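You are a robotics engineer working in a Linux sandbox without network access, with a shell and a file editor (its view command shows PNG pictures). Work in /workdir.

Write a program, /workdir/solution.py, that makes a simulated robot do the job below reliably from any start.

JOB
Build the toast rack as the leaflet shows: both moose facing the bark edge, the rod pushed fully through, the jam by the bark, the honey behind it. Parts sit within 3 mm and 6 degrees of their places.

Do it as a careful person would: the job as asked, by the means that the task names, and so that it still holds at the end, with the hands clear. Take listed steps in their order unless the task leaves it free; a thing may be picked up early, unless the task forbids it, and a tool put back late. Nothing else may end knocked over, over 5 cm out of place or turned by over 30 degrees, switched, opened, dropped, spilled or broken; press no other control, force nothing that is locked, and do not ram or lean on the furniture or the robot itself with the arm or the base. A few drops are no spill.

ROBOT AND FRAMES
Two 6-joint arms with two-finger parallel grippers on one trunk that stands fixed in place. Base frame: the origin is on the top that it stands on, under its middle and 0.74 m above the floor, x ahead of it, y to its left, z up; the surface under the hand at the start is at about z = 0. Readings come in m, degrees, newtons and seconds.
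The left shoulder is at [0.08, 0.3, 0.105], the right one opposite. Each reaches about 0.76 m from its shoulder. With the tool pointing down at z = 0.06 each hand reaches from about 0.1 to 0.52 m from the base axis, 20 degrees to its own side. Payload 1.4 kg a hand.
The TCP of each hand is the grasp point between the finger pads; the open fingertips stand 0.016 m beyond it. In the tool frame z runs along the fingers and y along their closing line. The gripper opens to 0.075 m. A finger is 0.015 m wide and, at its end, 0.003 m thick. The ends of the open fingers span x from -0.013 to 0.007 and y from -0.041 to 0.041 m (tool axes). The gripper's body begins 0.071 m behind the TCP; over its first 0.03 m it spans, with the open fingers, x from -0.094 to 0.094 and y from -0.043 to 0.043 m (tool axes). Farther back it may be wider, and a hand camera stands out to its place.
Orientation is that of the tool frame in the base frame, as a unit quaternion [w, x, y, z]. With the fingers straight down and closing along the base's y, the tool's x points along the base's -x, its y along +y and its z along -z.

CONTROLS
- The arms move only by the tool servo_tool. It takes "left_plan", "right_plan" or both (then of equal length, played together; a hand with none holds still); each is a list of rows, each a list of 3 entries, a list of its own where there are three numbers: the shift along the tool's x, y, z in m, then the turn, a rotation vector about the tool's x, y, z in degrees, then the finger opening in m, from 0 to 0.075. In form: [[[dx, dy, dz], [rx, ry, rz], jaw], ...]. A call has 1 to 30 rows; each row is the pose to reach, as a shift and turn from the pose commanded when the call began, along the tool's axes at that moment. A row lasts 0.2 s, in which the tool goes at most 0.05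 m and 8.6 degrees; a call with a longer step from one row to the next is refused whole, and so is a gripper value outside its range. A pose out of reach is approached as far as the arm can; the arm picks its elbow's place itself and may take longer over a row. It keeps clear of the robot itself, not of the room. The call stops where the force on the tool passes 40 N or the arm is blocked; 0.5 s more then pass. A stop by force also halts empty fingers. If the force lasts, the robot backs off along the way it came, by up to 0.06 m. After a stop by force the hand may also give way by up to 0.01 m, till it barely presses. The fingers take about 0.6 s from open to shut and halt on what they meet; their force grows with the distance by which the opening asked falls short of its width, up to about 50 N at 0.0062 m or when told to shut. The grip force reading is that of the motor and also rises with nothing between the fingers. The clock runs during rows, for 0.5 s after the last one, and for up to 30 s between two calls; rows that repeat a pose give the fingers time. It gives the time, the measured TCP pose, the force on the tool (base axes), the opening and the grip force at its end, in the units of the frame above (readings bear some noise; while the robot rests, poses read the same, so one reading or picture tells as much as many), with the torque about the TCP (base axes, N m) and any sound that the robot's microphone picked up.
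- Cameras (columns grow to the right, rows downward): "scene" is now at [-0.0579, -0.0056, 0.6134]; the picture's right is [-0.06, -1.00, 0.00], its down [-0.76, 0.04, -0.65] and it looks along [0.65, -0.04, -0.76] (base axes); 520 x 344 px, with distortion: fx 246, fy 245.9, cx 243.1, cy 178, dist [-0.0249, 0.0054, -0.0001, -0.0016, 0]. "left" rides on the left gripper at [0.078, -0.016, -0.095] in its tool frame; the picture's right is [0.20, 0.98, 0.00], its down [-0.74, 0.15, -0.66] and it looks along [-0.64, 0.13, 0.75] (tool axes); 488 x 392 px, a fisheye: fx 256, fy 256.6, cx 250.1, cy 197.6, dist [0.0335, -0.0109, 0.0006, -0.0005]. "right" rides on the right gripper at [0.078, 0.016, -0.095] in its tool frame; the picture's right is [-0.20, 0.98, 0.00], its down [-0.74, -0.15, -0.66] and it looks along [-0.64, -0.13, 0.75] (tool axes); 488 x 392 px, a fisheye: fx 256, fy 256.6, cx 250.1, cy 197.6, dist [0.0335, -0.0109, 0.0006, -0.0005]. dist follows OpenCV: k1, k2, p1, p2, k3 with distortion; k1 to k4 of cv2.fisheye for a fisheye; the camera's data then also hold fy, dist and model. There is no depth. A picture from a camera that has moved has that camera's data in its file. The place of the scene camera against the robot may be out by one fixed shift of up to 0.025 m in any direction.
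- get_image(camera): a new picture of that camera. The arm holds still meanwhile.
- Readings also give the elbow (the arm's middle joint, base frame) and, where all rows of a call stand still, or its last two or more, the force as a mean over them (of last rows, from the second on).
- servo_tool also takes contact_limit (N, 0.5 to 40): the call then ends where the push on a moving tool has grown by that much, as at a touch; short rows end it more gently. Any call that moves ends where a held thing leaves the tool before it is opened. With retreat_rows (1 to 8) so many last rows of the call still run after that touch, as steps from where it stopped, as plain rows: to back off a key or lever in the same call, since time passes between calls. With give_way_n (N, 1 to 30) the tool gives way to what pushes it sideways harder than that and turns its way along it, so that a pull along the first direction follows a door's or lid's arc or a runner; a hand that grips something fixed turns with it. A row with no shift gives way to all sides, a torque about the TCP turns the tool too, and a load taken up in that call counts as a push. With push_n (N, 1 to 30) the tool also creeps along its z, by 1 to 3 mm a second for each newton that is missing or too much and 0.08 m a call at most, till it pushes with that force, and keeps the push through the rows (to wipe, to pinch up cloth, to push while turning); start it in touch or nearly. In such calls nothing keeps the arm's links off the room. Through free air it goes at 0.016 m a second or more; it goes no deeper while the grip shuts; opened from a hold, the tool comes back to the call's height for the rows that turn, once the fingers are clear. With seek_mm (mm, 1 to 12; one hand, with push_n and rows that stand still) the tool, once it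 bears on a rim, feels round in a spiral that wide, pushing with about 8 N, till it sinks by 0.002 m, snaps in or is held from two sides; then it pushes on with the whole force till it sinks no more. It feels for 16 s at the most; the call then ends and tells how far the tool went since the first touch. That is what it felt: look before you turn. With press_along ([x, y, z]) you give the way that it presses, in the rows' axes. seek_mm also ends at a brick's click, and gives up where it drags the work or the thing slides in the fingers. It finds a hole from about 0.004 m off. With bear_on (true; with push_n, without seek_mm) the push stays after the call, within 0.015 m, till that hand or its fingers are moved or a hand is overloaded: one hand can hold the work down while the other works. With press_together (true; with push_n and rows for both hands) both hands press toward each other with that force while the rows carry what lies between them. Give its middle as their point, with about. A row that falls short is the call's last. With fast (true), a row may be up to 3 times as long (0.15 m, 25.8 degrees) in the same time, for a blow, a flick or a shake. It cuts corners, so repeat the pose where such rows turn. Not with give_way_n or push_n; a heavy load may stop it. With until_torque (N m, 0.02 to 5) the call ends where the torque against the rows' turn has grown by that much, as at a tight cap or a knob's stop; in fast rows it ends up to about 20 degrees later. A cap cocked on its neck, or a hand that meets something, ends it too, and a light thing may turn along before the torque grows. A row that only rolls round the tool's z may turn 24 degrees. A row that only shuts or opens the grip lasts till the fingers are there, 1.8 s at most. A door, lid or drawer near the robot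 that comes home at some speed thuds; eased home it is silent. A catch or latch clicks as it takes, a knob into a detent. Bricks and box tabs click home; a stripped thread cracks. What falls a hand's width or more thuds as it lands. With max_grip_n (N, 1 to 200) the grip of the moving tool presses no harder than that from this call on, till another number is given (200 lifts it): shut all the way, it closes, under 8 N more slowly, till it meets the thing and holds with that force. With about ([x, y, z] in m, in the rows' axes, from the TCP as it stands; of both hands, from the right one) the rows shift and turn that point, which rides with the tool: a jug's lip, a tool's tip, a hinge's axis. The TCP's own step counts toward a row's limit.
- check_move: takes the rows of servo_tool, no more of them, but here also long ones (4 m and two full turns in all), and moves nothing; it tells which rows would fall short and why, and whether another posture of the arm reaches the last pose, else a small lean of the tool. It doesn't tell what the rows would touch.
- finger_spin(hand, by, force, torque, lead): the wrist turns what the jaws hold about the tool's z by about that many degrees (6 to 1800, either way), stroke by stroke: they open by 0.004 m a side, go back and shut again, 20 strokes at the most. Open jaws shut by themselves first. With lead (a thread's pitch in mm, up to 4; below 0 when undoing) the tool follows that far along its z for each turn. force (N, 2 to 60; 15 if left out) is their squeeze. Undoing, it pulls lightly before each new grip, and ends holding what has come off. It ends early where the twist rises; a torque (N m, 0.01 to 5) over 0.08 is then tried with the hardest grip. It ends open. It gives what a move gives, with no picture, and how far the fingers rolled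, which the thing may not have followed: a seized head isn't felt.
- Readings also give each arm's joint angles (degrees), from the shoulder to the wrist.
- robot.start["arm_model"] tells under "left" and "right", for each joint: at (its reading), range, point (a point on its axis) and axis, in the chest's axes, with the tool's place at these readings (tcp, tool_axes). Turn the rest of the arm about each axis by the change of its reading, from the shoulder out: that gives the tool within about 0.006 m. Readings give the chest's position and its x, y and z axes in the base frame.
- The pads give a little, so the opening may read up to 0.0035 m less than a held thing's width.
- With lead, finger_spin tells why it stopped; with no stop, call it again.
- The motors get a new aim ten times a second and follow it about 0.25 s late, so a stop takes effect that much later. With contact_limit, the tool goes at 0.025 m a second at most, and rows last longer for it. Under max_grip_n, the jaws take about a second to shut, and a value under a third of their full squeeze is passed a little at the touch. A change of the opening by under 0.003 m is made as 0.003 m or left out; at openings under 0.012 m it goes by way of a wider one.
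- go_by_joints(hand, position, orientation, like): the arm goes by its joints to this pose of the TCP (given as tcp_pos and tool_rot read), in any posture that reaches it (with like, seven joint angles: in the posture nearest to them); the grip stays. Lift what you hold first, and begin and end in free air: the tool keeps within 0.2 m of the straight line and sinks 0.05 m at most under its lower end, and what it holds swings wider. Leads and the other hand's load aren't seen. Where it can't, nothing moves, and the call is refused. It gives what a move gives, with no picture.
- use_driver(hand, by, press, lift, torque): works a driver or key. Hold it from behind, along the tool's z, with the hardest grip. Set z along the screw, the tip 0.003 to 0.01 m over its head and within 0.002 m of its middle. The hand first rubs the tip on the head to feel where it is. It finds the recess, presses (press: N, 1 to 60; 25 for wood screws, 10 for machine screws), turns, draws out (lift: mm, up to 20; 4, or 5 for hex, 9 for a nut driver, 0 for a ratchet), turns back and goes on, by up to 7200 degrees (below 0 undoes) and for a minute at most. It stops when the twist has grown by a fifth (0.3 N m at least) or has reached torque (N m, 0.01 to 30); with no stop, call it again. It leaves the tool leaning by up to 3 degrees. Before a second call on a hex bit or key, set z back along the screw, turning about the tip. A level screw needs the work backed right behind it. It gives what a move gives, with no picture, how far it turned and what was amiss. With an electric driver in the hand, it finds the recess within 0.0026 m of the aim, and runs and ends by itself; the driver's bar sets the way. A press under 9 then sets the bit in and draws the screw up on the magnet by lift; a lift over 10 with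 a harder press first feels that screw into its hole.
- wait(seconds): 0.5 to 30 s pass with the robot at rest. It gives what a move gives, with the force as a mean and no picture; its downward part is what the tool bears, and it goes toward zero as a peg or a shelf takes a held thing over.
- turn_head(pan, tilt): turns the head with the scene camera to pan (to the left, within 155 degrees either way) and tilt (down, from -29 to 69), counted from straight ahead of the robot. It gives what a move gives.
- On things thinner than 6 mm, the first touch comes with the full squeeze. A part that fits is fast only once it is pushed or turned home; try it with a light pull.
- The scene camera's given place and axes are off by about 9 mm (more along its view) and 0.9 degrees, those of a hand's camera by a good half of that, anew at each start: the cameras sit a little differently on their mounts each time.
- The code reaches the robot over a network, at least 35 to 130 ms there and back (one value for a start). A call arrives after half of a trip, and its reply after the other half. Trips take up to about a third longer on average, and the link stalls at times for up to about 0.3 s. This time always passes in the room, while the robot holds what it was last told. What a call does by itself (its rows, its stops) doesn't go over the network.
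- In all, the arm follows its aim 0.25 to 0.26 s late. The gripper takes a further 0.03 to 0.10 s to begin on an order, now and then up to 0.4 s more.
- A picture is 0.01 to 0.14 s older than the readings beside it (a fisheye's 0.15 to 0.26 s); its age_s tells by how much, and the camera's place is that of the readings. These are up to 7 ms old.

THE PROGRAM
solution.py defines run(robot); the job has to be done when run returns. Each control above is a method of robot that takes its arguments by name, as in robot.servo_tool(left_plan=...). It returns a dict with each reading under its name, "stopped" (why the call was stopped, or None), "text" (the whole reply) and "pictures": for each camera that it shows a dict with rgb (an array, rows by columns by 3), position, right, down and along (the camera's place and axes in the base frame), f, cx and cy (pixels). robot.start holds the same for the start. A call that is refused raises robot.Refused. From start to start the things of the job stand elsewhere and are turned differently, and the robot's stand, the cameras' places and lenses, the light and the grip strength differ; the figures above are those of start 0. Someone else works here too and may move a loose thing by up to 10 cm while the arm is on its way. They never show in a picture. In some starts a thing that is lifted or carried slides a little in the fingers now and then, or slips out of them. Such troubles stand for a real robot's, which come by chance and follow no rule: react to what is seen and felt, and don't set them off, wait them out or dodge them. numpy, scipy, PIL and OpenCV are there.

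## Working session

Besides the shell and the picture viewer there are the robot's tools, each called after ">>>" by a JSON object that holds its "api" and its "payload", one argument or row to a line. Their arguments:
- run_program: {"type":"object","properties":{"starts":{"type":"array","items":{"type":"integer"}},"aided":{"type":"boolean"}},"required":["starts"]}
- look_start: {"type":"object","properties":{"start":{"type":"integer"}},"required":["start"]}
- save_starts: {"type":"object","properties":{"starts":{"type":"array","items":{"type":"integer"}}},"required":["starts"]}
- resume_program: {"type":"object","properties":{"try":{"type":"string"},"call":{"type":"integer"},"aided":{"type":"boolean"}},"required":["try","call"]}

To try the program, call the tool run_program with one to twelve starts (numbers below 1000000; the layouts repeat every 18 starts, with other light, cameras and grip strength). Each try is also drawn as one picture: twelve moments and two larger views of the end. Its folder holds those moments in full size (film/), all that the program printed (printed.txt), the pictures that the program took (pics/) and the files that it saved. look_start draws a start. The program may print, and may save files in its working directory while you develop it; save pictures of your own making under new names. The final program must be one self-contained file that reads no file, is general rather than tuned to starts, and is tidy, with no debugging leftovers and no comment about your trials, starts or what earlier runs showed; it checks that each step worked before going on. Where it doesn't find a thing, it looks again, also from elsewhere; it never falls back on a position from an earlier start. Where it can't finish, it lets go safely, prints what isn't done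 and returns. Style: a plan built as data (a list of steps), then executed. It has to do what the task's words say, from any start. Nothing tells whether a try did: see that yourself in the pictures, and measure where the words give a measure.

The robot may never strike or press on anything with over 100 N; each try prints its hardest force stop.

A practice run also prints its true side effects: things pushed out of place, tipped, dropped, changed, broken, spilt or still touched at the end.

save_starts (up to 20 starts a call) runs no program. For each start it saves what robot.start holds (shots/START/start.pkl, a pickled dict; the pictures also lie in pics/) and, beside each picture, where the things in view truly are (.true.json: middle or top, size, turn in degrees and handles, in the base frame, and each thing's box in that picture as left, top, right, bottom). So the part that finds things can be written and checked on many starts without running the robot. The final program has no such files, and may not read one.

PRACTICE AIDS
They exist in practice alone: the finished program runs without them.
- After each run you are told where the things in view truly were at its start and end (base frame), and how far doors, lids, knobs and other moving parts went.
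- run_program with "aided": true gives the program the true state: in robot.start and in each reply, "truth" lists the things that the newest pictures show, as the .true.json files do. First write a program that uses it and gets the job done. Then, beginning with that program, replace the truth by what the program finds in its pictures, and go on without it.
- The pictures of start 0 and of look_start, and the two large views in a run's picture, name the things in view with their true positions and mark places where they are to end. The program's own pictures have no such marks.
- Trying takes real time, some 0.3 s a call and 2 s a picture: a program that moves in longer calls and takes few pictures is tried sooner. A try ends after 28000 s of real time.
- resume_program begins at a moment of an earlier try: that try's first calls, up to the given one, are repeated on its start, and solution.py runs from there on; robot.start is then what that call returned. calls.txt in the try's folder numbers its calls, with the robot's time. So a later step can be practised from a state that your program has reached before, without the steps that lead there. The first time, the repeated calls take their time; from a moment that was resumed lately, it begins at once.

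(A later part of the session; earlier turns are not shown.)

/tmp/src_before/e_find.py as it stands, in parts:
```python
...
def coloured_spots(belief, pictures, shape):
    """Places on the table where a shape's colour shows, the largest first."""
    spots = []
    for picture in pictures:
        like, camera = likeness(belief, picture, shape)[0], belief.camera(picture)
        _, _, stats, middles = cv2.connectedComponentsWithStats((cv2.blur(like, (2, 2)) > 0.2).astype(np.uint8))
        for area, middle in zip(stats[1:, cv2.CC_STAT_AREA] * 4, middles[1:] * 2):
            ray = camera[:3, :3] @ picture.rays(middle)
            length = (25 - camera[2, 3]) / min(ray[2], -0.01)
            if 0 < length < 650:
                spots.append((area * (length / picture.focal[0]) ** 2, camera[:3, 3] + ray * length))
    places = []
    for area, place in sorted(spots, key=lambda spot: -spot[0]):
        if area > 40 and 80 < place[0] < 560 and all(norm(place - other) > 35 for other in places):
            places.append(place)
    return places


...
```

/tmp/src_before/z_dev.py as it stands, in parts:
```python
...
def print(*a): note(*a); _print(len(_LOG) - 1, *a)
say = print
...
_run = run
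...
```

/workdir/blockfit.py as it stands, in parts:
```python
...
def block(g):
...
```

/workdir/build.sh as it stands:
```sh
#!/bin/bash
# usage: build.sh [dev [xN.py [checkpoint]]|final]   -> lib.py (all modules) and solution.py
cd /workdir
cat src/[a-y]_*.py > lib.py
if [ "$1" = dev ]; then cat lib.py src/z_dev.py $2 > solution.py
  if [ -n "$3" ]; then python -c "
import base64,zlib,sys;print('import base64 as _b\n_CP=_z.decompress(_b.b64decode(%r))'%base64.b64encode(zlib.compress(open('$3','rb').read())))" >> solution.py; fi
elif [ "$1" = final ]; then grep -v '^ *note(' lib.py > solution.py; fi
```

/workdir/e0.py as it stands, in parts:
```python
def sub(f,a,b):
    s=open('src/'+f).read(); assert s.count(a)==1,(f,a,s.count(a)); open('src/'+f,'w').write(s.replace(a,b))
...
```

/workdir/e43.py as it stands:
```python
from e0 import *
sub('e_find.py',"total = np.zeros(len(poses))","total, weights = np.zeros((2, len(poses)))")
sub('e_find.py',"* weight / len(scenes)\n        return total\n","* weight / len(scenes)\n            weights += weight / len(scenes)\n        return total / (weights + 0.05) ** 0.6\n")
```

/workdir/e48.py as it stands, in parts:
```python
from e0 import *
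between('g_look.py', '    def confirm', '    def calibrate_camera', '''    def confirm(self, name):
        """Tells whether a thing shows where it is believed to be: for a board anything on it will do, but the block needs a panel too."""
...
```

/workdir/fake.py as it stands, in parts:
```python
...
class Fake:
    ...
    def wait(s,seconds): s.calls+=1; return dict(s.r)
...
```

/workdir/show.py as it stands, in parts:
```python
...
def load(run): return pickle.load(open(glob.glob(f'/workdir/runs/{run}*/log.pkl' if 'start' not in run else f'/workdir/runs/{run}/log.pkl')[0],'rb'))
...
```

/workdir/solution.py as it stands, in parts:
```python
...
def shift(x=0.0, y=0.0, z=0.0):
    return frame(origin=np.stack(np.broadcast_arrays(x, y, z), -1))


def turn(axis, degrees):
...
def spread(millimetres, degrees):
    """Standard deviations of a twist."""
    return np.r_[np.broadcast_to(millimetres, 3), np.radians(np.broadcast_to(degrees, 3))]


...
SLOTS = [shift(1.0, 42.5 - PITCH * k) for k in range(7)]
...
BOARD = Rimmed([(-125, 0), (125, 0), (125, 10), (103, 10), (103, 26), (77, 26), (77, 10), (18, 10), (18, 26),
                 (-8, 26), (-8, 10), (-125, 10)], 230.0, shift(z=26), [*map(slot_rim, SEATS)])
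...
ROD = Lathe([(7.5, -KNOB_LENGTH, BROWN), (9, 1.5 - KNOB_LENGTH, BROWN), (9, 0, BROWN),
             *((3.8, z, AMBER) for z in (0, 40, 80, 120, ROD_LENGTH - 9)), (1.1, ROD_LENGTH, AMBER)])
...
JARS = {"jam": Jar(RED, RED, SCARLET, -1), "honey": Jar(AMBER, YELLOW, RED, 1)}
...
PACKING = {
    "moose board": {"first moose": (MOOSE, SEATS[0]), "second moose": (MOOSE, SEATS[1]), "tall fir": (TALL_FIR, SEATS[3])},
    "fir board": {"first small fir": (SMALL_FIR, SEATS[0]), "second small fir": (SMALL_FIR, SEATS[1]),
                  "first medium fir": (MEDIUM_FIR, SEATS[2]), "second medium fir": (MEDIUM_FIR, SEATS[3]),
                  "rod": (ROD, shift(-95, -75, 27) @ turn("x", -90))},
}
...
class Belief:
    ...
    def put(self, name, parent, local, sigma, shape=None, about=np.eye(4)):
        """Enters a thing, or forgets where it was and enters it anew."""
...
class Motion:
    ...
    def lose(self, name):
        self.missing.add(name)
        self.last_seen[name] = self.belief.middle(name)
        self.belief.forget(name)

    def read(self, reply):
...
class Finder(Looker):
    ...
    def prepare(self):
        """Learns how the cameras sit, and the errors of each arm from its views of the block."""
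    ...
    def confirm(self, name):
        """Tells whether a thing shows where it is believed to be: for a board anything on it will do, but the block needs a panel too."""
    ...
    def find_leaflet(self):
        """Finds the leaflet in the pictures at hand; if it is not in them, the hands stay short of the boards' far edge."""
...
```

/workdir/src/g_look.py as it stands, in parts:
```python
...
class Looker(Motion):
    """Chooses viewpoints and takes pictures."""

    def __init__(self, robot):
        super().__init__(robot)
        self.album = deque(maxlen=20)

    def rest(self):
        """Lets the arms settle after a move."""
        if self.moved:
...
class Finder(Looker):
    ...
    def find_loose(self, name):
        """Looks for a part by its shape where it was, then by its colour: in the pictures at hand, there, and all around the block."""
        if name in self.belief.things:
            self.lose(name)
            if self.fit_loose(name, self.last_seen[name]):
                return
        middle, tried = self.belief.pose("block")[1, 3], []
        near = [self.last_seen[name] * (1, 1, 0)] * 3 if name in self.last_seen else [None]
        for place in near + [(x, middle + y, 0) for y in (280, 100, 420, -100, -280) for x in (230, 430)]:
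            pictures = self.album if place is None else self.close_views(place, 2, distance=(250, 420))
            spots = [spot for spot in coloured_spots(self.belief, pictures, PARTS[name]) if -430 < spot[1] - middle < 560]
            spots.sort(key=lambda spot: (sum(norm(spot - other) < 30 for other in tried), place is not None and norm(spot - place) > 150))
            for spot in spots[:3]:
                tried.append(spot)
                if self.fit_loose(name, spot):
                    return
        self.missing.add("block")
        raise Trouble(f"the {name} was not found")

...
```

View /workdir/runs/042_start205/film.png

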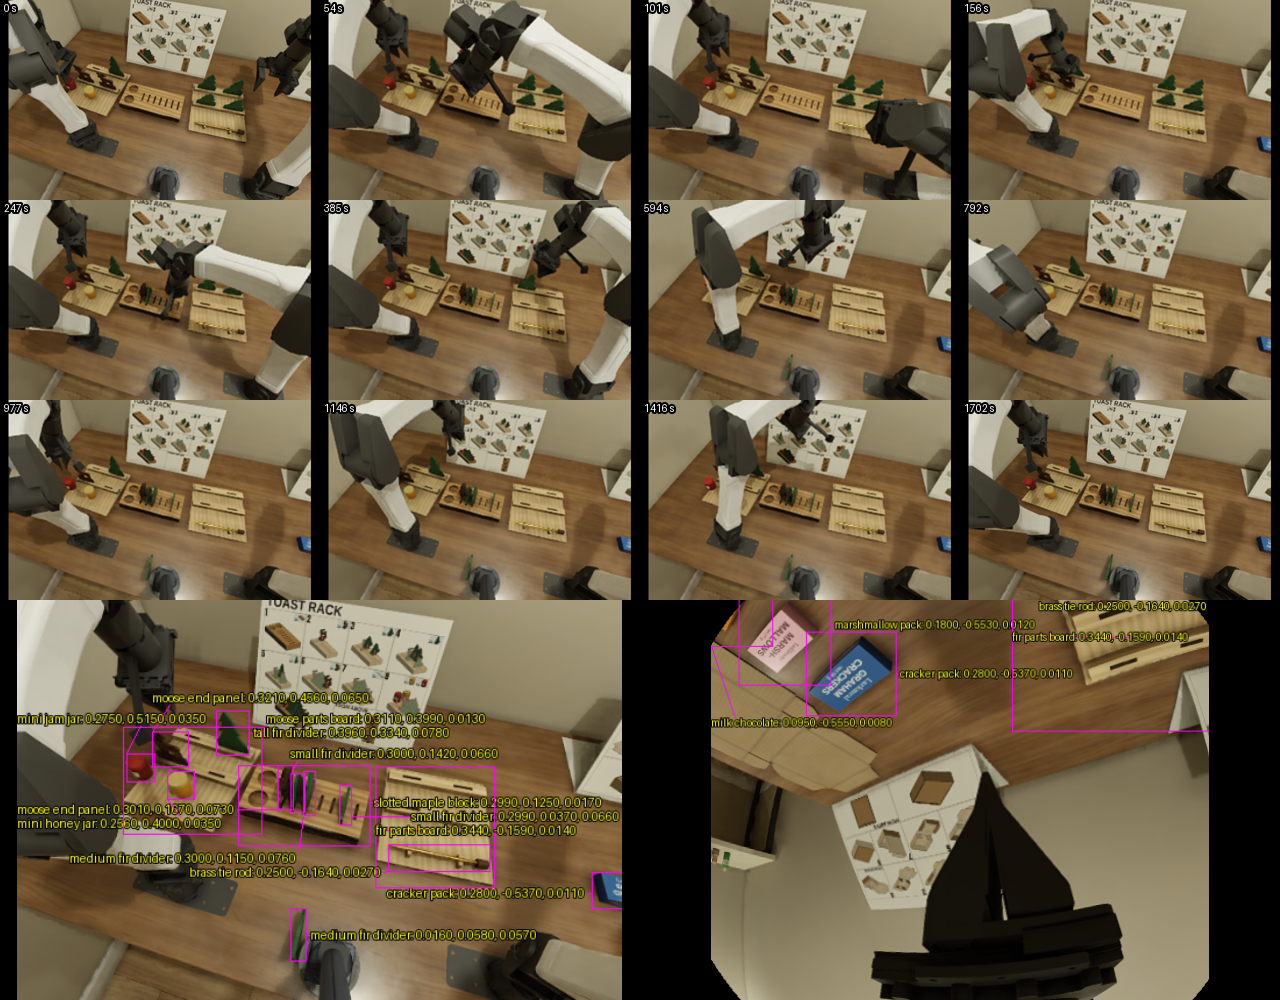

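```bash
cd /workdir; sed -n 200,318p src/a_kit.py; cat src/b_arm.py | head -60
```

```text
    def distance(self, points):
        return self.section.distance(np.hypot(points[..., 0], points[..., 1]), points[..., 2])


class Jar(Lathe):
    """A jar, known by its outline and by the seam under its lid, where a tone falls off upward or downward."""

    convex = True

    def __init__(self, body, lid, seam, sense):
        super().__init__([(19.3, -24.5, body), (21.3, -22.3, body), (21.3, 15.5, lid), (21.3, 24.5, lid)])
        self.colour = body
        ring = np.c_[np.cos(np.arange(48) * np.pi / 24), np.sin(np.arange(48) * np.pi / 24), np.zeros(48)]
        self.seam = Outline(ring * 21.2 + (0, 0, 15.3), np.cross(ring, (0, 0, 1)), np.tile((0, 0, sense), (48, 1)), np.full(48, seam))

    def outline(self, eye):
        """From close above only the lid counts, for there the glass mirrors what is around it."""
        facing = (unit(eye - self.seam.points) * self.seam.points * (1, 1, 0)).sum(1) > 5
        outline = Outline(*map(np.concatenate, zip(super().outline(eye), subset(self.seam, facing))))
        return subset(outline, outline.points[:, 2] > 14) if 0.7 * norm(eye) < eye[2] < 150 else outline


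class Rimmed(Prism):
    """A pale thing, known by the rims in the plane of its top: holes run clockwise, its border the other way."""

    convex = True

    def __init__(self, corners, width, top, rims):
        super().__init__(corners, width, PALE)
        rims = [along(rim, 3.5 if np.ptp(rim, axis=0).max() < 50 else 8.0) for rim in rims]
        points, directions = (np.insert(np.concatenate(column), 2, 0, 1) for column in zip(*rims))
        directions = directions @ top[:3, :3].T
        self.rims = Outline(apply(top, points), directions, np.cross(directions, top[:3, 2]), np.full(len(points), PALE))

    def outline(self, eye):
        return self.rims


# ---------------------------------------------------------------- the kit

BOX = np.array([(1, 1), (1, -1), (-1, -1), (-1, 1)])
RING = np.c_[np.cos(np.arange(36) * np.pi / 18), -np.sin(np.arange(36) * np.pi / 18)]


def slot_rim(slot):
    return apply(slot, np.insert(BOX * (20.75, 3.8), 2, 0, 1))[:, :2]


# Block: the origin is the middle of its top, x leads away from the bark and y towards the wells.
BLOCK_HEIGHT, WELL_DEPTH, PITCH = 34.0, 14.0, 26.0
SLOTS = [shift(1.0, 42.5 - PITCH * k) for k in range(7)]
WELLS = {"jam": (-28.1, 97.6), "honey": (30.0, 97.6)}
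BLOCK = Rimmed([(-59, 0), (-59, -BLOCK_HEIGHT), (61, -BLOCK_HEIGHT), (61, 0)], 265.0, shift(),
                [*map(slot_rim, SLOTS), *(RING * 22.5 + well for well in WELLS.values()), BOX[::-1] * (59.6, 132.1) + (1, 0)])

# Parts boards: the origin is the middle of the underside, and two rails with two seats each run along y.
SEATS = [shift(x, y, 26.5) @ turn("z", -90) for x in (5, 90) for y in (57.8, -57.8)]
BOARD = Rimmed([(-125, 0), (125, 0), (125, 10), (103, 10), (103, 26), (77, 26), (77, 10), (18, 10), (18, 26),
                 (-8, 26), (-8, 10), (-125, 10)], 230.0, shift(z=26), [*map(slot_rim, SEATS)])

# Leaflet: the origin is the middle of its lower edge, and it leans back along x.
LEAFLET = Rimmed([(0, 0), (193, 0), (159, 265)], 420.0, turn("y", -59), [BOX[::-1] * (154.5, 210) + (154.5, 0)])

# Panels: the origin is the middle of the root of the tab, x leads away from the head and z up.
TAB_WIDTH, TAB_DEPTH, THICKNESS, HOLE_HEIGHT = 40.0, 14.0, 6.0, 12.0


def panel(figure, tone):
    half = TAB_WIDTH / 2
    foot = [(-40, 22), (-40, 0), (-half, 0), (-half, -TAB_DEPTH), (half, -TAB_DEPTH), (half, 0), (40, 0), (40, 22)]
    return Prism(foot + figure, THICKNESS, tone)


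def fir(top):
    tiers = [(36.7, 0.0), (15.3, 0.36), (28.1, 0.338), (9.5, 0.67), (19.2, 0.649), (0.9, 1.0)]
    side = [(x, 22 + part * (top - 22)) for x, part in tiers]
    return panel(side + [(-x, z) for x, z in side[::-1]], GREEN)


MOOSE = panel([(32.5, 22), (31.7, 42.9), (37.4, 55), (29.4, 59.3), (7.6, 58), (-6.1, 62.2), (-14.3, 68.9), (-11.5, 74.5),
               (-0.7, 73.2), (10.1, 78.4), (11.5, 85.2), (4.8, 80.3), (2.1, 87.9), (-2, 80.4), (-6, 89.3), (-10.1, 81),
               (-15.5, 89.3), (-16.7, 78.5), (-23.6, 78.4), (-25, 89.3), (-29, 82.5), (-35.7, 90.4), (-34.4, 78.7),
               (-27.6, 73.2), (-37, 63.6), (-34.4, 58.4), (-26.6, 59.5), (-22.2, 42.1), (-22.1, 22)], BROWN)
SMALL_FIR, MEDIUM_FIR, TALL_FIR = fir(78.0), fir(98.0), fir(118.0)

# Rod: the origin is the inner face of the knob, and z leads to the point.
ROD_LENGTH, KNOB_LENGTH = 172.0, 22.0
ROD = Lathe([(7.5, -KNOB_LENGTH, BROWN), (9, 1.5 - KNOB_LENGTH, BROWN), (9, 0, BROWN),
             *((3.8, z, AMBER) for z in (0, 40, 80, 120, ROD_LENGTH - 9)), (1.1, ROD_LENGTH, AMBER)])

# Jars: the origin is the middle, and z leads to the lid.
JAR_HEIGHT = 49.0
JARS = {"jam": Jar(RED, RED, SCARLET, -1), "honey": Jar(AMBER, YELLOW, RED, 1)}

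# What each board brings, and where on it.
PACKING = {
    "moose board": {"first moose": (MOOSE, SEATS[0]), "second moose": (MOOSE, SEATS[1]), "tall fir": (TALL_FIR, SEATS[3])},
    "fir board": {"first small fir": (SMALL_FIR, SEATS[0]), "second small fir": (SMALL_FIR, SEATS[1]),
                  "first medium fir": (MEDIUM_FIR, SEATS[2]), "second medium fir": (MEDIUM_FIR, SEATS[3]),
                  "rod": (ROD, shift(-95, -75, 27) @ turn("x", -90))},
}
PARTS = {name: shape for packing in PACKING.values() for name, (shape, _) in packing.items()} | JARS

# Where a thing is to stand: what carries it, and its pose there.
Place = namedtuple("Place", "parent local")

LINE_UP = (MOOSE, SMALL_FIR, MEDIUM_FIR, TALL_FIR, MEDIUM_FIR, SMALL_FIR, MOOSE)
ROD_HOME = Place("block", SLOTS[-1] @ shift(0, -THICKNESS / 2, HOLE_HEIGHT) @ turn("x", -90))


def rod_at(depth):
    """The place of the rod with its point so far past the face of the last moose."""
    return Place("block", ROD_HOME.local @ shift(z=depth - ROD_LENGTH))


def well_of(name):
    return Place("block", shift(*WELLS[name], JAR_HEIGHT / 2 - WELL_DEPTH))


# ---------------------------------------------------------------- arms and hands

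# One finger, with y counted outward from its pad: elbow, knee, tip outside, tip inside, heel, far edge.
FINGER = np.array([(6.9, 24.5, -52.9), (6.9, 7.4, -12.0), (6.8, 2.6, 15.4), (5.7, 0.3, 16.1), (-7.9, -0.4, 11.5),
                   (-53.6, 2.6, -38.9)])
FINGER_ROOT = np.array([(7, 5.5, -66), (7, 25.5, -66), (-70, 5.5, -71), (-66, 25.5, -71)])
OPEN = 75.0


class Fingers:
    """The outline of a hand's fingers as its own camera sees them."""

    convex = True

    def __init__(self, gap):
        self.gap = gap

    def outline(self, eye):
        parts = []
        for side in (1, -1):
            corners = (FINGER + (0, self.gap / 2, 0)) * (1, side, 1)
            for k, outward in enumerate([(0, side, 0), (0, side, 0), (0, 0, 1), (0, -side, 0), (0, -side, 0)]):
                if k < 3 or self.gap / 2 - eye[1] * side > 6:
                    points, directions = along(corners[k:k + 2], 3.0, closed=False)
                    keep = slice(1, -1) if len(points) > 2 else slice(None)
                    parts += [(p, d, outward, DARK) for p, d in zip(points[keep], directions[keep])]
        return Outline(*map(np.array, zip(*parts)))


def hand_parts(gap):
    """The corners of the convex pieces of a hand: fingers and body, and last its wrist and camera."""
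    tip = np.r_[FINGER[1:5], [(-30, 1, -12), (-26, 7.4, -12)]]
    wedge = np.r_[FINGER[[0, 1, 5]], tip[-2:], [(7, 1, -12), (-50, 24.5, -53)], FINGER_ROOT]
    fingers = [(piece + (0, gap / 2, 0)) * (1, side, 1) for piece in (tip, wedge) for side in (1, -1)]
    body = np.array([(x, y, z) for x in (10, -94) for y in (-48, 48) for z in (-66, -101)])
    wrist = np.array([(x, y, z) for x in (-10, -80) for y in (-40, 40) for z in (-100, -260)])
    camera = np.array([(x, y, z) for x in (70, 122) for y in (-42, 42) for z in (-92, -140)])
    return fingers + [body, wrist, camera]


class Arm:
    """Kinematics of one arm; joint angles are degrees and may be stacks."""

    def __init__(self, start, hand):
        model = start["arm_model"][hand]
        moving = [k for k, axis in enumerate(model["axis"]) if any(axis)]
        at = np.array(model["at"])[moving]
        self.low, self.high = np.array(model["range"])[moving].T + np.outer((1, -1), (0, 0, 0, 2.5, 1, 0))
        points = (np.array(model["point"] + [model["tcp"]])[moving + [-1]] + start["chest position"]) * 1000
        axes = np.array(model["axis"])[moving]
        self.base = points[0] * (1, 1, 0)
        plane = apply(turn("z", -at[0] * axes[0, 2]), points - self.base)
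        self.shoulder = plane[1] * (1, 0, 1)
        upper, fore = np.diff(plane[1:4], axis=0)
        self.upper, self.fore = norm(upper), norm(fore)
        self.crook = np.degrees(np.arctan2(fore[0], fore[2])) - at[1] - at[2]
        wrist = points[4] + axes[4] * ((points[5] - points[4]) @ axes[4])
        self.drop = norm(wrist - points[3])
        self.tool = np.array(model["tool_axes"]) @ (points[6] - wrist) * (1, 0, 1)
```

>>> {"api": "save_starts", "payload": {
  "starts": [205]
}}

```text
shots/205: start.pkl, pics/000_scene.true.json, pics/000_right.true.json, pics/000_left.true.json
```

```bash
cd /workdir; python - <<'E'
from e0 import *
sub('e_find.py',"if area > 40 and 80 < place[0] < 560 and","if area > 40 and -80 < place[0] < 560 and")
sub('g_look.py','''        """Looks for a part by its shape where it was, then by its colour: in the pictures at hand, there, and all around the block."""''','''        """Looks for a part by its shape where it was, then by its colour: in the pictures at hand, there, round the block and the trunk."""''')
sub('g_look.py','''        for place in near + [(x, middle + y, 0) for y in (280, 100, 420, -100, -280) for x in (230, 430)]:
''','''        around = [(x, middle + y, 0) for y in (280, 100, 420, -100, -280) for x in (230, 430)] + [(50, 130, 0), (50, -130, 0)]
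        for place in near + around:
''')
import pickle,json,base64,zlib
S=pickle.load(open('shots/205/start.pkl','rb'))
for k,p in S['pictures'].items(): p.pop('rgb')
T={}
for c in ('scene','left','right'):
    t=json.load(open(f'shots/205/pics/000_{c}.true.json'))
    for e in (t if isinstance(t,list) else t.get('things',t)): print(c,str(e)[:200])
open('x7_start.txt','w').write(base64.b64encode(zlib.compress(pickle.dumps(json.loads(json.dumps(S,default=lambda a:a.tolist()))))).decode())
E
grep -n "TONES" -A8 src/a_kit.py | head -30
```

```text
scene {'name': 'slotted maple block', 'centre': [0.299, 0.125, 0.017], 'size': [0.265, 0.122, 0.034], 'yaw': -91.0, 'tilt': 0, 'foot_top_z': [0.0, 0.034], 'box': [190, 142, 303, 211]}
scene {'name': 'moose end panel', 'centre': [0.321, 0.456, 0.065], 'size': [0.08, 0.006, 0.104], 'yaw': -95.0, 'tilt': 0, 'foot_top_z': [0.013, 0.116], 'box': [110, 111, 147, 143]}
scene {'name': 'small fir divider', 'centre': [0.346, -0.101, 0.058], 'size': [0.08, 0.006, 0.092], 'yaw': -87.0, 'tilt': 0, 'foot_top_z': [0.013, 0.104], 'box': [323, 160, 357, 183]}
scene {'name': 'medium fir divider', 'centre': [0.431, -0.097, 0.068], 'size': [0.08, 0.006, 0.112], 'yaw': -87.0, 'tilt': 0, 'foot_top_z': [0.013, 0.124], 'box': [324, 127, 358, 157]}
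scene {'name': 'tall fir divider', 'centre': [0.396, 0.334, 0.078], 'size': [0.08, 0.006, 0.132], 'yaw': -95.0, 'tilt': 0, 'foot_top_z': [0.013, 0.144], 'box': [171, 95, 199, 133]}
scene {'name': 'medium fir divider', 'centre': [0.437, -0.213, 0.068], 'size': [0.08, 0.006, 0.112], 'yaw': -87.0, 'tilt': 0, 'foot_top_z': [0.013, 0.124], 'box': [368, 136, 405, 165]}
scene {'name': 'small fir divider', 'centre': [0.352, -0.217, 0.058], 'size': [0.08, 0.006, 0.092], 'yaw': -87.0, 'tilt': 0, 'foot_top_z': [0.013, 0.104], 'box': [369, 170, 406, 192]}
scene {'name': 'moose end panel', 'centre': [0.312, 0.34, 0.065], 'size': [0.08, 0.006, 0.104], 'yaw': -95.0, 'tilt': 0, 'foot_top_z': [0.013, 0.116], 'box': [150, 123, 185, 155]}
scene {'name': 'brass tie rod', 'centre': [0.25, -0.164, 0.027], 'size': [0.194, 0.019, 0.019], 'yaw': -87.0, 'tilt': 11, 'foot_top_z': [0.016, 0.038], 'box': [319, 210, 406, 233]}
scene {'name': 'mini jam jar', 'centre': [0.275, 0.515, 0.035], 'size': [0.043, 0.043, 0.049], 'yaw': -132.0, 'tilt': 0, 'foot_top_z': [0.01, 0.059], 'box': [94, 132, 118, 156]}
scene {'name': 'mini honey jar', 'centre': [0.256, 0.4, 0.035], 'size': [0.043, 0.043, 0.049], 'yaw': 131.0, 'tilt': 0, 'foot_top_z': [0.01, 0.059], 'box': [129, 147, 152, 171]}
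scene {'name': 'moose parts board', 'centre': [0.311, 0.399, 0.013], 'size': [0.23, 0.25, 0.026], 'yaw': -95.0, 'tilt': 0, 'foot_top_z': [0.0, 0.026], 'box': [101, 109, 210, 201]}
scene {'name': 'fir parts board', 'centre': [0.344, -0.159, 0.014], 'size': [0.23, 0.25, 0.028], 'yaw': -87.0, 'tilt': 0, 'foot_top_z': [0.0, 0.028], 'box': [308, 143, 410, 247]}
scene {'name': 'cracker pack', 'centre': [0.28, -0.537, 0.011], 'size': [0.105, 0.055, 0.022], 'yaw': -88.0, 'tilt': 0, 'foot_top_z': [0.0, 0.022]}
scene {'name': 'marshmallow pack', 'centre': [0.18, -0.553, 0.012], 'size': [0.075, 0.052, 0.024], 'yaw': -94.0, 'tilt': 0, 'foot_top_z': [0.0, 0.024]}
scene {'name': 'brown pizza box left lid wing', 'centre': [0.383, -0.662, 0.002], 'handles': [[0.394, -0.649, 0.002]], 'moves': 'turns', 'axis': [1.0, 0.0, 0.0], 'pivot': [0.38, -0.681, 0.002], 'now': 0.0, 
left {'name': 'slotted maple block', 'centre': [0.299, 0.125, 0.017], 'size': [0.265, 0.122, 0.034], 'yaw': -91.0, 'tilt': 0, 'foot_top_z': [0.0, 0.034], 'box': [-48, 42, 76, 191]}
left {'name': 'moose end panel', 'centre': [0.321, 0.456, 0.065], 'size': [0.08, 0.006, 0.104], 'yaw': -95.0, 'tilt': 0, 'foot_top_z': [0.013, 0.116], 'box': [161, 182, 237, 277]}
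left {'name': 'small fir divider', 'centre': [0.346, -0.101, 0.058], 'size': [0.08, 0.006, 0.092], 'yaw': -87.0, 'tilt': 0, 'foot_top_z': [0.013, 0.104]}
left {'name': 'medium fir divider', 'centre': [0.431, -0.097, 0.068], 'size': [0.08, 0.006, 0.112], 'yaw': -87.0, 'tilt': 0, 'foot_top_z': [0.013, 0.124], 'box': [-48, 183, -43, 192]}
left {'name': 'tall fir divider', 'centre': [0.396, 0.334, 0.078], 'size': [0.08, 0.006, 0.132], 'yaw': -95.0, 'tilt': 0, 'foot_top_z': [0.013, 0.144], 'box': [51, 213, 113, 309]}
left {'name': 'medium fir divider', 'centre': [0.437, -0.213, 0.068], 'size': [0.08, 0.006, 0.112], 'yaw': -87.0, 'tilt': 0, 'foot_top_z': [0.013, 0.124]}
left {'name': 'small fir divider', 'centre': [0.352, -0.217, 0.058], 'size': [0.08, 0.006, 0.092], 'yaw': -87.0, 'tilt': 0, 'foot_top_z': [0.013, 0.104]}
left {'name': 'moose end panel', 'centre': [0.312, 0.34, 0.065], 'size': [0.08, 0.006, 0.104], 'yaw': -95.0, 'tilt': 0, 'foot_top_z': [0.013, 0.116], 'box': [39, 150, 128, 241]}
left {'name': 'brass tie rod', 'centre': [0.25, -0.164, 0.027], 'size': [0.194, 0.019, 0.019], 'yaw': -87.0, 'tilt': 11, 'foot_top_z': [0.016, 0.038]}
left {'name': 'mini jam jar', 'centre': [0.275, 0.515, 0.035], 'size': [0.043, 0.043, 0.049], 'yaw': -132.0, 'tilt': 0, 'foot_top_z': [0.01, 0.059], 'box': [239, 136, 292, 207]}
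left {'name': 'mini honey jar', 'centre': [0.256, 0.4, 0.035], 'size': [0.043, 0.043, 0.049], 'yaw': 131.0, 'tilt': 0, 'foot_top_z': [0.01, 0.059], 'box': [103, 93, 173, 165]}
left {'name': 'moose parts board', 'centre': [0.311, 0.399, 0.013], 'size': [0.23, 0.25, 0.026], 'yaw': -95.0, 'tilt': 0, 'foot_top_z': [0.0, 0.026], 'box': [32, 1, 300, 256]}
left {'name': 'fir parts board', 'centre': [0.344, -0.159, 0.014], 'size': [0.23, 0.25, 0.028], 'yaw': -87.0, 'tilt': 0, 'foot_top_z': [0.0, 0.028], 'box': [-48, 159, -24, 195]}
left {'name': 'cracker pack', 'centre': [0.28, -0.537, 0.011], 'size': [0.105, 0.055, 0.022], 'yaw': -88.0, 'tilt': 0, 'foot_top_z': [0.0, 0.022]}
left {'name': 'marshmallow pack', 'centre': [0.18, -0.553, 0.012], 'size': [0.075, 0.052, 0.024], 'yaw': -94.0, 'tilt': 0, 'foot_top_z': [0.0, 0.024]}
left {'name': 'brown pizza box left lid wing', 'centre': [0.383, -0.662, 0.002], 'handles': [[0.394, -0.649, 0.002]], 'moves': 'turns', 'axis': [1.0, 0.0, 0.0], 'pivot': [0.38, -0.681, 0.002], 'now': 0.0, 
right {'name': 'slotted maple block', 'centre': [0.299, 0.125, 0.017], 'size': [0.265, 0.122, 0.034], 'yaw': -91.0, 'tilt': 0, 'foot_top_z': [0.0, 0.034], 'box': [490, 1, 524, 53]}
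right {'name': 'moose end panel', 'centre': [0.321, 0.456, 0.065], 'size': [0.08, 0.006, 0.104], 'yaw': -95.0, 'tilt': 0, 'foot_top_z': [0.013, 0.116]}
right {'name': 'small fir divider', 'centre': [0.346, -0.101, 0.058], 'size': [0.08, 0.006, 0.092], 'yaw': -87.0, 'tilt': 0, 'foot_top_z': [0.013, 0.104], 'box': [419, -1, 533, 83]}
right {'name': 'medium fir divider', 'centre': [0.431, -0.097, 0.068], 'size': [0.08, 0.006, 0.112], 'yaw': -87.0, 'tilt': 0, 'foot_top_z': [0.013, 0.124], 'box': [426, 97, 527, 180]}
right {'name': 'tall fir divider', 'centre': [0.396, 0.334, 0.078], 'size': [0.08, 0.006, 0.132], 'yaw': -95.0, 'tilt': 0, 'foot_top_z': [0.013, 0.144]}
right {'name': 'medium fir divider', 'centre': [0.437, -0.213, 0.068], 'size': [0.08, 0.006, 0.112], 'yaw': -87.0, 'tilt': 0, 'foot_top_z': [0.013, 0.124], 'box': [318, 120, 417, 215]}
right {'name': 'small fir divider', 'centre': [0.352, -0.217, 0.058], 'size': [0.08, 0.006, 0.092], 'yaw': -87.0, 'tilt': 0, 'foot_top_z': [0.013, 0.104], 'box': [299, 19, 420, 78]}
right {'name': 'moose end panel', 'centre': [0.312, 0.34, 0.065], 'size': [0.08, 0.006, 0.104], 'yaw': -95.0, 'tilt': 0, 'foot_top_z': [0.013, 0.116]}
right {'name': 'brass tie rod', 'centre': [0.25, -0.164, 0.027], 'size': [0.194, 0.019, 0.019], 'yaw': -87.0, 'tilt': 11, 'foot_top_z': [0.016, 0.038], 'box': [265, -101, 422, -32]}
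right {'name': 'mini jam jar', 'centre': [0.275, 0.515, 0.035], 'size': [0.043, 0.043, 0.049], 'yaw': -132.0, 'tilt': 0, 'foot_top_z': [0.01, 0.059]}
right {'name': 'mini honey jar', 'centre': [0.256, 0.4, 0.035], 'size': [0.043, 0.043, 0.049], 'yaw': 131.0, 'tilt': 0, 'foot_top_z': [0.01, 0.059]}
right {'name': 'moose parts board', 'centre': [0.311, 0.399, 0.013], 'size': [0.23, 0.25, 0.026], 'yaw': -95.0, 'tilt': 0, 'foot_top_z': [0.0, 0.026]}
right {'name': 'fir parts board', 'centre': [0.344, -0.159, 0.014], 'size': [0.23, 0.25, 0.028], 'yaw': -87.0, 'tilt': 0, 'foot_top_z': [0.0, 0.028], 'box': [221, -101, 548, 182]}
right {'name': 'cracker pack', 'centre': [0.28, -0.537, 0.011], 'size': [0.105, 0.055, 0.022], 'yaw': -88.0, 'tilt': 0, 'foot_top_z': [0.0, 0.022], 'box': [-32, 16, 74, 132]}
right {'name': 'marshmallow pack', 'centre': [0.18, -0.553, 0.012], 'size': [0.075, 0.052, 0.024], 'yaw': -94.0, 'tilt': 0, 'foot_top_z': [0.0, 0.024], 'box': [-18, -20, 23, 37]}
right {'name': 'brown pizza box left lid wing', 'centre': [0.383, -0.662, 0.002], 'handles': [[0.394, -0.649, 0.002]], 'moves': 'turns', 'axis': [1.0, 0.0, 0.0], 'pivot': [0.38, -0.681, 0.002], 'now': 0.0, 
108:TONES = np.float32([(0.8, 0.9, 0.3), (-0.571, -0.643, -0.214), (-2.5, 2.5, 0), (2.5, -4.167, 0), (2, -2, 0), (-6, 10, -4),
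109-                    (0, 2.5, -2.5), (1.5, -0.5, 0)])
110-
111-Outline = namedtuple("Outline", "points directions outward tones")
112-
113-
114-def subset(outline, keep):
115-    return Outline(*(column[keep] for column in outline))
116-
```

```bash
cd /workdir; python - <<'E'
s=open('x7_start.txt').read()
open('x7.py','w').write('''
import base64 as _b
def experiment(robot):
    global Builder
    robot.start=_pk.loads(_z.decompress(_b.b64decode(%r)))
    j=Builder(robot); j.read(robot.wait(seconds=0.5)); b=j.belief
    j.prepare()
    for board,(x,y,yaw) in (('moose board',(311,399,-5)),('fir board',(344,-159,3))):
        b.put(board,None,shift(x,y)@turn('z',yaw),spread((2,2,.3),(.1,.1,1)),BOARD)
        for part,(shape,local) in PACKING[board].items(): b.put(part,board,local,spread(2,1) if shape is ROD else spread((0.4,0.4,0.3),(0.7,0.2,0.6)),shape)
    for name,k in (('second moose',0),('first small fir',1),('second small fir',5),('second medium fir',2),('first medium fir',4)):
        b.put(name,'block',SLOTS[k],spread((.5,.5,1),(1.5,1,.7)))
    for name,(x,y) in (('jam',(275,515)),('honey',(256,400))): b.put(name,None,shift(x,y,34.5),spread(2,.5),JARS[name])
    j.missing=set(); j.lose('first medium fir')
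    for n in ('block','moose board','fir board','jam','honey'): say('confirm',n,j.confirm(n))
    j.find_leaflet(); j.fence=(440,100) if j.fence is None else j.fence
    Builder=lambda robot: j
    _run(robot)
''' % s)
E
./build.sh dev x7.py; python -c "import ast;ast.parse(open('solution.py').read())"
```

```text
(no output)
```

>>> {"api": "resume_program", "payload": {
  "try": "042_start205",
  "call": 275
}}

```text
start 205: the program ran to its end; ended at 2081 s after 929 calls; force stops 0; side effects: none; picture: runs/044_start205/film.png
truly, at the start (base frame, m): slotted maple block middle [0.299, 0.125, 0.017], turned -91.0 degrees; moose end panel middle [0.321, 0.456, 0.065], turned -95.0 degrees; small fir divider middle [0.346, -0.101, 0.058], turned -87.0 degrees; medium fir divider middle [0.431, -0.097, 0.068], turned -87.0 degrees; tall fir divider middle [0.396, 0.334, 0.078], turned -95.0 degrees; medium fir divider middle [0.437, -0.213, 0.068], turned -87.0 degrees; small fir divider middle [0.352, -0.217, 0.058], turned -87.0 degrees; moose end panel middle [0.312, 0.34, 0.065], turned -95.0 degrees; brass tie rod middle [0.25, -0.164, 0.027], turned -87.0 degrees; mini jam jar middle [0.275, 0.515, 0.035], turned -132.0 degrees; mini honey jar middle [0.256, 0.4, 0.035], turned 131.0 degrees; moose parts board middle [0.311, 0.399, 0.013], turned -95.0 degrees; fir parts board middle [0.344, -0.159, 0.014], turned -87.0 degrees; cracker pack middle [0.28, -0.537, 0.011], turned -88.0 degrees; marshmallow pack middle [0.18, -0.553, 0.012], turned -94.0 degrees; brown pizza box left lid wing middle [0.383, -0.662, 0.002], turned to 0.0 degrees (shut 90.0, open 0.0)
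truly, at the end (base frame, m): slotted maple block middle [0.299, 0.125, 0.017], turned -90.0 degrees; moose end panel middle [0.299, 0.011, 0.073], turned -1.0 degrees; small fir divider middle [0.3, 0.141, 0.066], turned -1.0 degrees; medium fir divider middle [0.3, 0.063, 0.076], turned 0.0 degrees; tall fir divider middle [0.3, 0.089, 0.086], turned 179.0 degrees; medium fir divider middle [0.3, 0.115, 0.076], turned 179.0 degrees; small fir divider middle [0.3, 0.037, 0.066], turned 180.0 degrees; moose end panel middle [0.301, 0.167, 0.073], turned 0.0 degrees; brass tie rod middle [0.4, -0.364, 0.007], turned 178.0 degrees; mini jam jar middle [0.264, 0.515, 0.035], turned -131.0 degrees; mini honey jar middle [0.248, 0.399, 0.035], turned 132.0 degrees; moose parts board middle [0.301, 0.399, 0.013], turned -94.0 degrees; cracker pack middle [0.28, -0.537, 0.011], turned -88.0 degrees; marshmallow pack middle [0.18, -0.553, 0.012], turned -94.0 degrees; fir parts board middle [0.344, -0.159, 0.014], turned -87.0 degrees; milk chocolate middle [0.095, -0.555, 0.008], turned -87.0 degrees
truly, parts that move: brown pizza box left lid wing turns from 90 (shut) to 0 (open) degrees: 0 at the start, 0 to 0 on the way, 0 at the end; brown pizza box left back ear turns from 90 (shut) to 0 (open) degrees: 0 at the start, 0 to 0 on the way, 0 at the end; brown pizza box left side turns from 90 (shut) to 0 (open) degrees: 0 at the start, 0 to 0 on the way, 0 at the end; brown pizza box back wall turns from 90 (shut) to 0 (open) degrees: -0 at the start, -0 to -0 on the way, -0 at the end; brown pizza box lid turns from 90 (shut) to 0 (open) degrees: 0 at the start, 0 to 0 on the way, 0 at the end
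66 confirm block True
69 confirm moose board True
73 confirm fir board True
77 confirm jam True
80 confirm honey True
306 Setback at 'thread the rod through the panels': the rod caught on a panel
364 Setback at 'set a moose into slot 7, facing the bark': the fingers missed the first moose
527 Setback at 'thread the rod through the panels': the rod slipped out of the right hand
597 Setback at 'thread the rod through the panels': no grip picks the rod up
652 Setback at 'thread the rod through the panels': the fingers missed the rod
681 Setback at 'thread the rod through the panels': the fingers missed the rod
715 Setback at 'thread the rod through the panels': the rod was not where it had been
742 Setback at 'thread the rod through the panels': the fingers missed the rod
786 Setback at 'thread the rod through the panels': the rod was not where it had been
814 Setback at 'thread the rod through the panels': the fingers missed the rod
858 Setback at 'thread the rod through the panels': the rod was not where it had been
879 Setback at 'thread the rod through the panels': the fingers missed the rod
927 Setback at 'thread the rod through the panels': the fingers missed the rod
929 Not done: thread the rod through the panels; push the rod home; set the jam into the well by the bark; set the honey into the well behind it; look the rack over; take the hands away
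cpu 240 calls 930 time 2080
```

```bash
cd /workdir; python show.py 044_start205 notes 80 600 | cut -c1-190
```

```text
80 # confirm honey True
95 # loose first medium fir [ 9.7 47.4 25. ] True [11.7 51.5 59.4] [-0.1  1.  -0. ] [-0.5 -0.   0.9] None
95 # take first medium fir 1 left [17.1  9.5 75.9] [-0.4 -0.8 -0.4] 56.68 None
99 # before ['first medium fir']
102 # at ['first medium fir'] [ 0.8  0.7  1.9 -0.1  0.3  0. ]
103 # shut 56.0
105 # pass (array([389. ,   4.1, 192.8]), array([-18.9,   0. ,  -7.4]), array([1. , 0. , 0.2]), None)
112 # before ['first medium fir']
115 # at [] [ 1.2  0.8 -2.   0.2  0.1  0. ]
116 # shut 5.2
129 # second opinion True 2 [-0.7 -0.2  2.4  0.1  0.1 -0.2]
130 # pass (array([383.7, -37.8, 169.9]), array([ 0.,  0., 64.]), array([-0.4,  0. , -0.9]), 'block')
137 # before []
140 # at [] [-1.7  0.2 -0.2  0.2 -0.5  0.4]
141 # shut 5.2
154 # second opinion False 2 [ 0.  -0.  -1.8 -0.  -0.3  0. ]
167 # second opinion True 3 [ 9.8 -0.4 -1.5 -0.3 -3.9 -0.2]
171 # way in ['block', 'first medium fir']
174 # hover 0 0 [ 0.3 -0.1 -0.3 -0.1 -0.3  0.3]
175 # down 15.43 [-0.8, 0.2, 1.6]
175 # height -1.43
179 # placed first medium fir ['first medium fir'] [-0.2  0.2 -0.1  0.1 -0.5 -0. ]
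179 # take tall fir 1 left [ 0.  0. 76.] [-0.5  0.  -0.9] 6.0 block
183 # before ['tall fir']
186 # at ['tall fir'] [-0.1 -0.4 -1.8  0.1 -0.2 -0.3]
187 # shut 5.2
191 # way in ['block', 'tall fir']
194 # hover 0 0 [ 0.6  0.1 -0.3 -0.1 -0.3 -0.2]
195 # STOP 11 (left hand): the force on the tool changed by as much as  []
195 # down 14.08 [-0.2, -0.3, 0.4]
195 # height -0.08
199 # placed tall fir ['tall fir'] [ 0.   0.   0.  -0.  -0.3  0. ]
199 # take first moose 1 left [ 0.  0. 49.] [-0.4  0.  -0.9] 6.0 fir board
203 # before ['first moose']
206 # at ['first moose'] [ 0.8  0.3 -1.1  0.   0.3 -0.2]
207 # shut 5.2
212 # way in ['fir board', 'first moose']
215 # hover 0 0 [-0.2  0.7  0.1 -0.  -0.2 -0.3]
218 # hover 0 0 [-1.1  1.4 -1.4  0.4  0.  -0.1]
221 # hover 0 0 [-0.2 -0.1 -0.5 -0.   0.   0. ]
222 # down 14.35 [1.4, -2.1, 2.6]
222 # height -0.35
226 # placed first moose ['first moose'] [-0.1  0.1 -0.1  0.7  0.2 -0.3]
226 # take first moose 0.8 right [-18.   0.  56.] [ 0.4  0.  -0.9] 6.0 block
231 # before ['first moose']
234 # at ['first moose'] [ 0.   2.  -2.   0.   0.2  0.2]
237 # at ['first moose'] [ 0.2  0.   0.8 -0.1  0.3  0.1]
238 # shut 5.2
242 # way in ['block', 'first moose']
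245 # hover 0 0 [-1.  -0.3 -0.3 -0.1  0.4  0.1]
248 # hover 0 0 [-0.2 -0.9 -1.9 -0.1  0.1  0.1]
251 # hover 0 0 [ 0.9  1.1  0.8  0.2 -0.1  0. ]
254 # hover 0 0 [ 0.1 -0.4 -0.4 -0.  -0.   0. ]
255 # down 14.09 [-0.3, 1.7, 4.8]
255 # height -0.09
259 # placed first moose ['first moose'] [ 0.1  0.  -0.1 -0.   0.   0.1]
259 # take rod 0.77 right [ -0.   -5.9 -12. ] [0.  1.  0.2] 18.0 block
263 # before ['rod']
266 # at ['rod'] [-1.2 -0.5  0.5  0.1 -0.3  0.1]
267 # shut 17.7
284 # helper ['block', 'block', 'first moose', 'block', 'first moose', 'block', 'first moose', 'rod']
287 # rod [-0.1 -1.5 -0.2  0.1 -0.4 -0.1]
290 # rod [-0.2 -0.3  0.2  0.1  0.1  0.1]
294 # rod 20 12.89 [-0.4, -4.3, -0.9]
306 # Setback at 'thread the rod through the panels': the rod caught on a panel
337 # loose first moose [296.4  11.2  72.4] True [295.7  22.2  78.2] [-0.   1.  -0.3] [0.  0.3 1. ] None
349 # STOP 16 (right hand): the force on the tool changed by as much as []
354 # take first moose 1 left [-22.   0.  67.] [ 0.6  0.  -0.8] 6.0 block
359 # before ['first moose']
362 # at ['first moose'] [-0.1 -0.   1.2  0.4 -0.  -0.1]
363 # shut 14.5
364 # Setback at 'set a moose into slot 7, facing the bark': the fingers missed the first moose
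385 # loose first moose [296.4  23.2  78.1] False
400 # loose first moose [302.1  37.   25. ] False
409 # loose first moose [232.9 112.8  25. ] False
418 # loose first moose [382.9 102.1  25. ] False
433 # loose first moose [296.5 101.5  25. ] False
443 # loose first moose [303.8 -35.4  25. ] True [296.2  18.8  78. ] [-0.   1.  -0.2] [0.  0.2 1. ] None
443 # take first moose 1 right [ 5.1 -9.6 33.7] [ 0.   1.  -0.3] 54.67 None
447 # before ['first moose']
450 # at ['first moose'] [-0.6 -1.5 -1.8 -0.1  0.2 -0.2]
451 # shut 53.9
453 # pass (array([190.5,  31.3, 169.1]), array([18.9,  0. , -4.6]), array([-1. ,  0. , -0.2]), None)
459 # before ['first moose']
462 # at ['first moose'] [-0.8 -0.9 -0.4 -0.5  0.3 -0.5]
463 # shut 5.2
476 # second opinion True 2 [-1.3  0.1  0.  -0.1 -0.3 -0.2]
477 # pass (array([355.1, 188.6, 174.4]), array([-18.,   0.,  56.]), array([ 0.4,  0. , -0.9]), 'block')
484 # before ['first moose']
487 # at ['first moose'] [-0.   0.8 -0.6  0.1  0.1 -0.6]
488 # shut 5.2
501 # second opinion True 2 [-0.8  0.  -0.7 -0.1  0.1  0.1]
505 # way in ['block', 'first moose']
508 # hover 0 0 [-0.6  0.3 -0.5 -0.2  0.3 -0.1]
511 # hover 0 0 [ 0.1  0.4 -0.4 -0.1  0.1 -0.1]
512 # down 14.1 [0.3, -0.6, 4.0]
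512 # height -0.1
516 # placed first moose ['first moose'] [ 0.1 -0.1  0.3 -0.  -0.1 -0.2]
516 # take rod 0.58 right [ -0.  -10.8 -12.9] [0.  1.  0.2] 18.0 block
520 # before ['rod']
523 # at ['rod'] [-0.1 -0.3 -0.  -0.2 -0.5 -0.3]
524 # shut 15.7
527 # STOP 6 (right hand): the held thing left the tool; the commanded  []
527 # Setback at 'thread the rod through the panels': the rod slipped out of the right hand
564 # loose rod [259.8 266.4  25. ] False
573 # loose rod [319.4 171.4  25. ] False
582 # loose rod [258.1 200.9  25. ] False
597 # loose rod [309.8 455.2  25. ] True [296.1 384.1  17.6] [-0.2  0.   1. ] [0.1 1.  0. ] None
597 # take rod 0.0 left [ -6.   0. -11.] [1. 0. 0.] 18.0 block
597 # Setback at 'thread the rod through the panels': no grip picks the rod up
```

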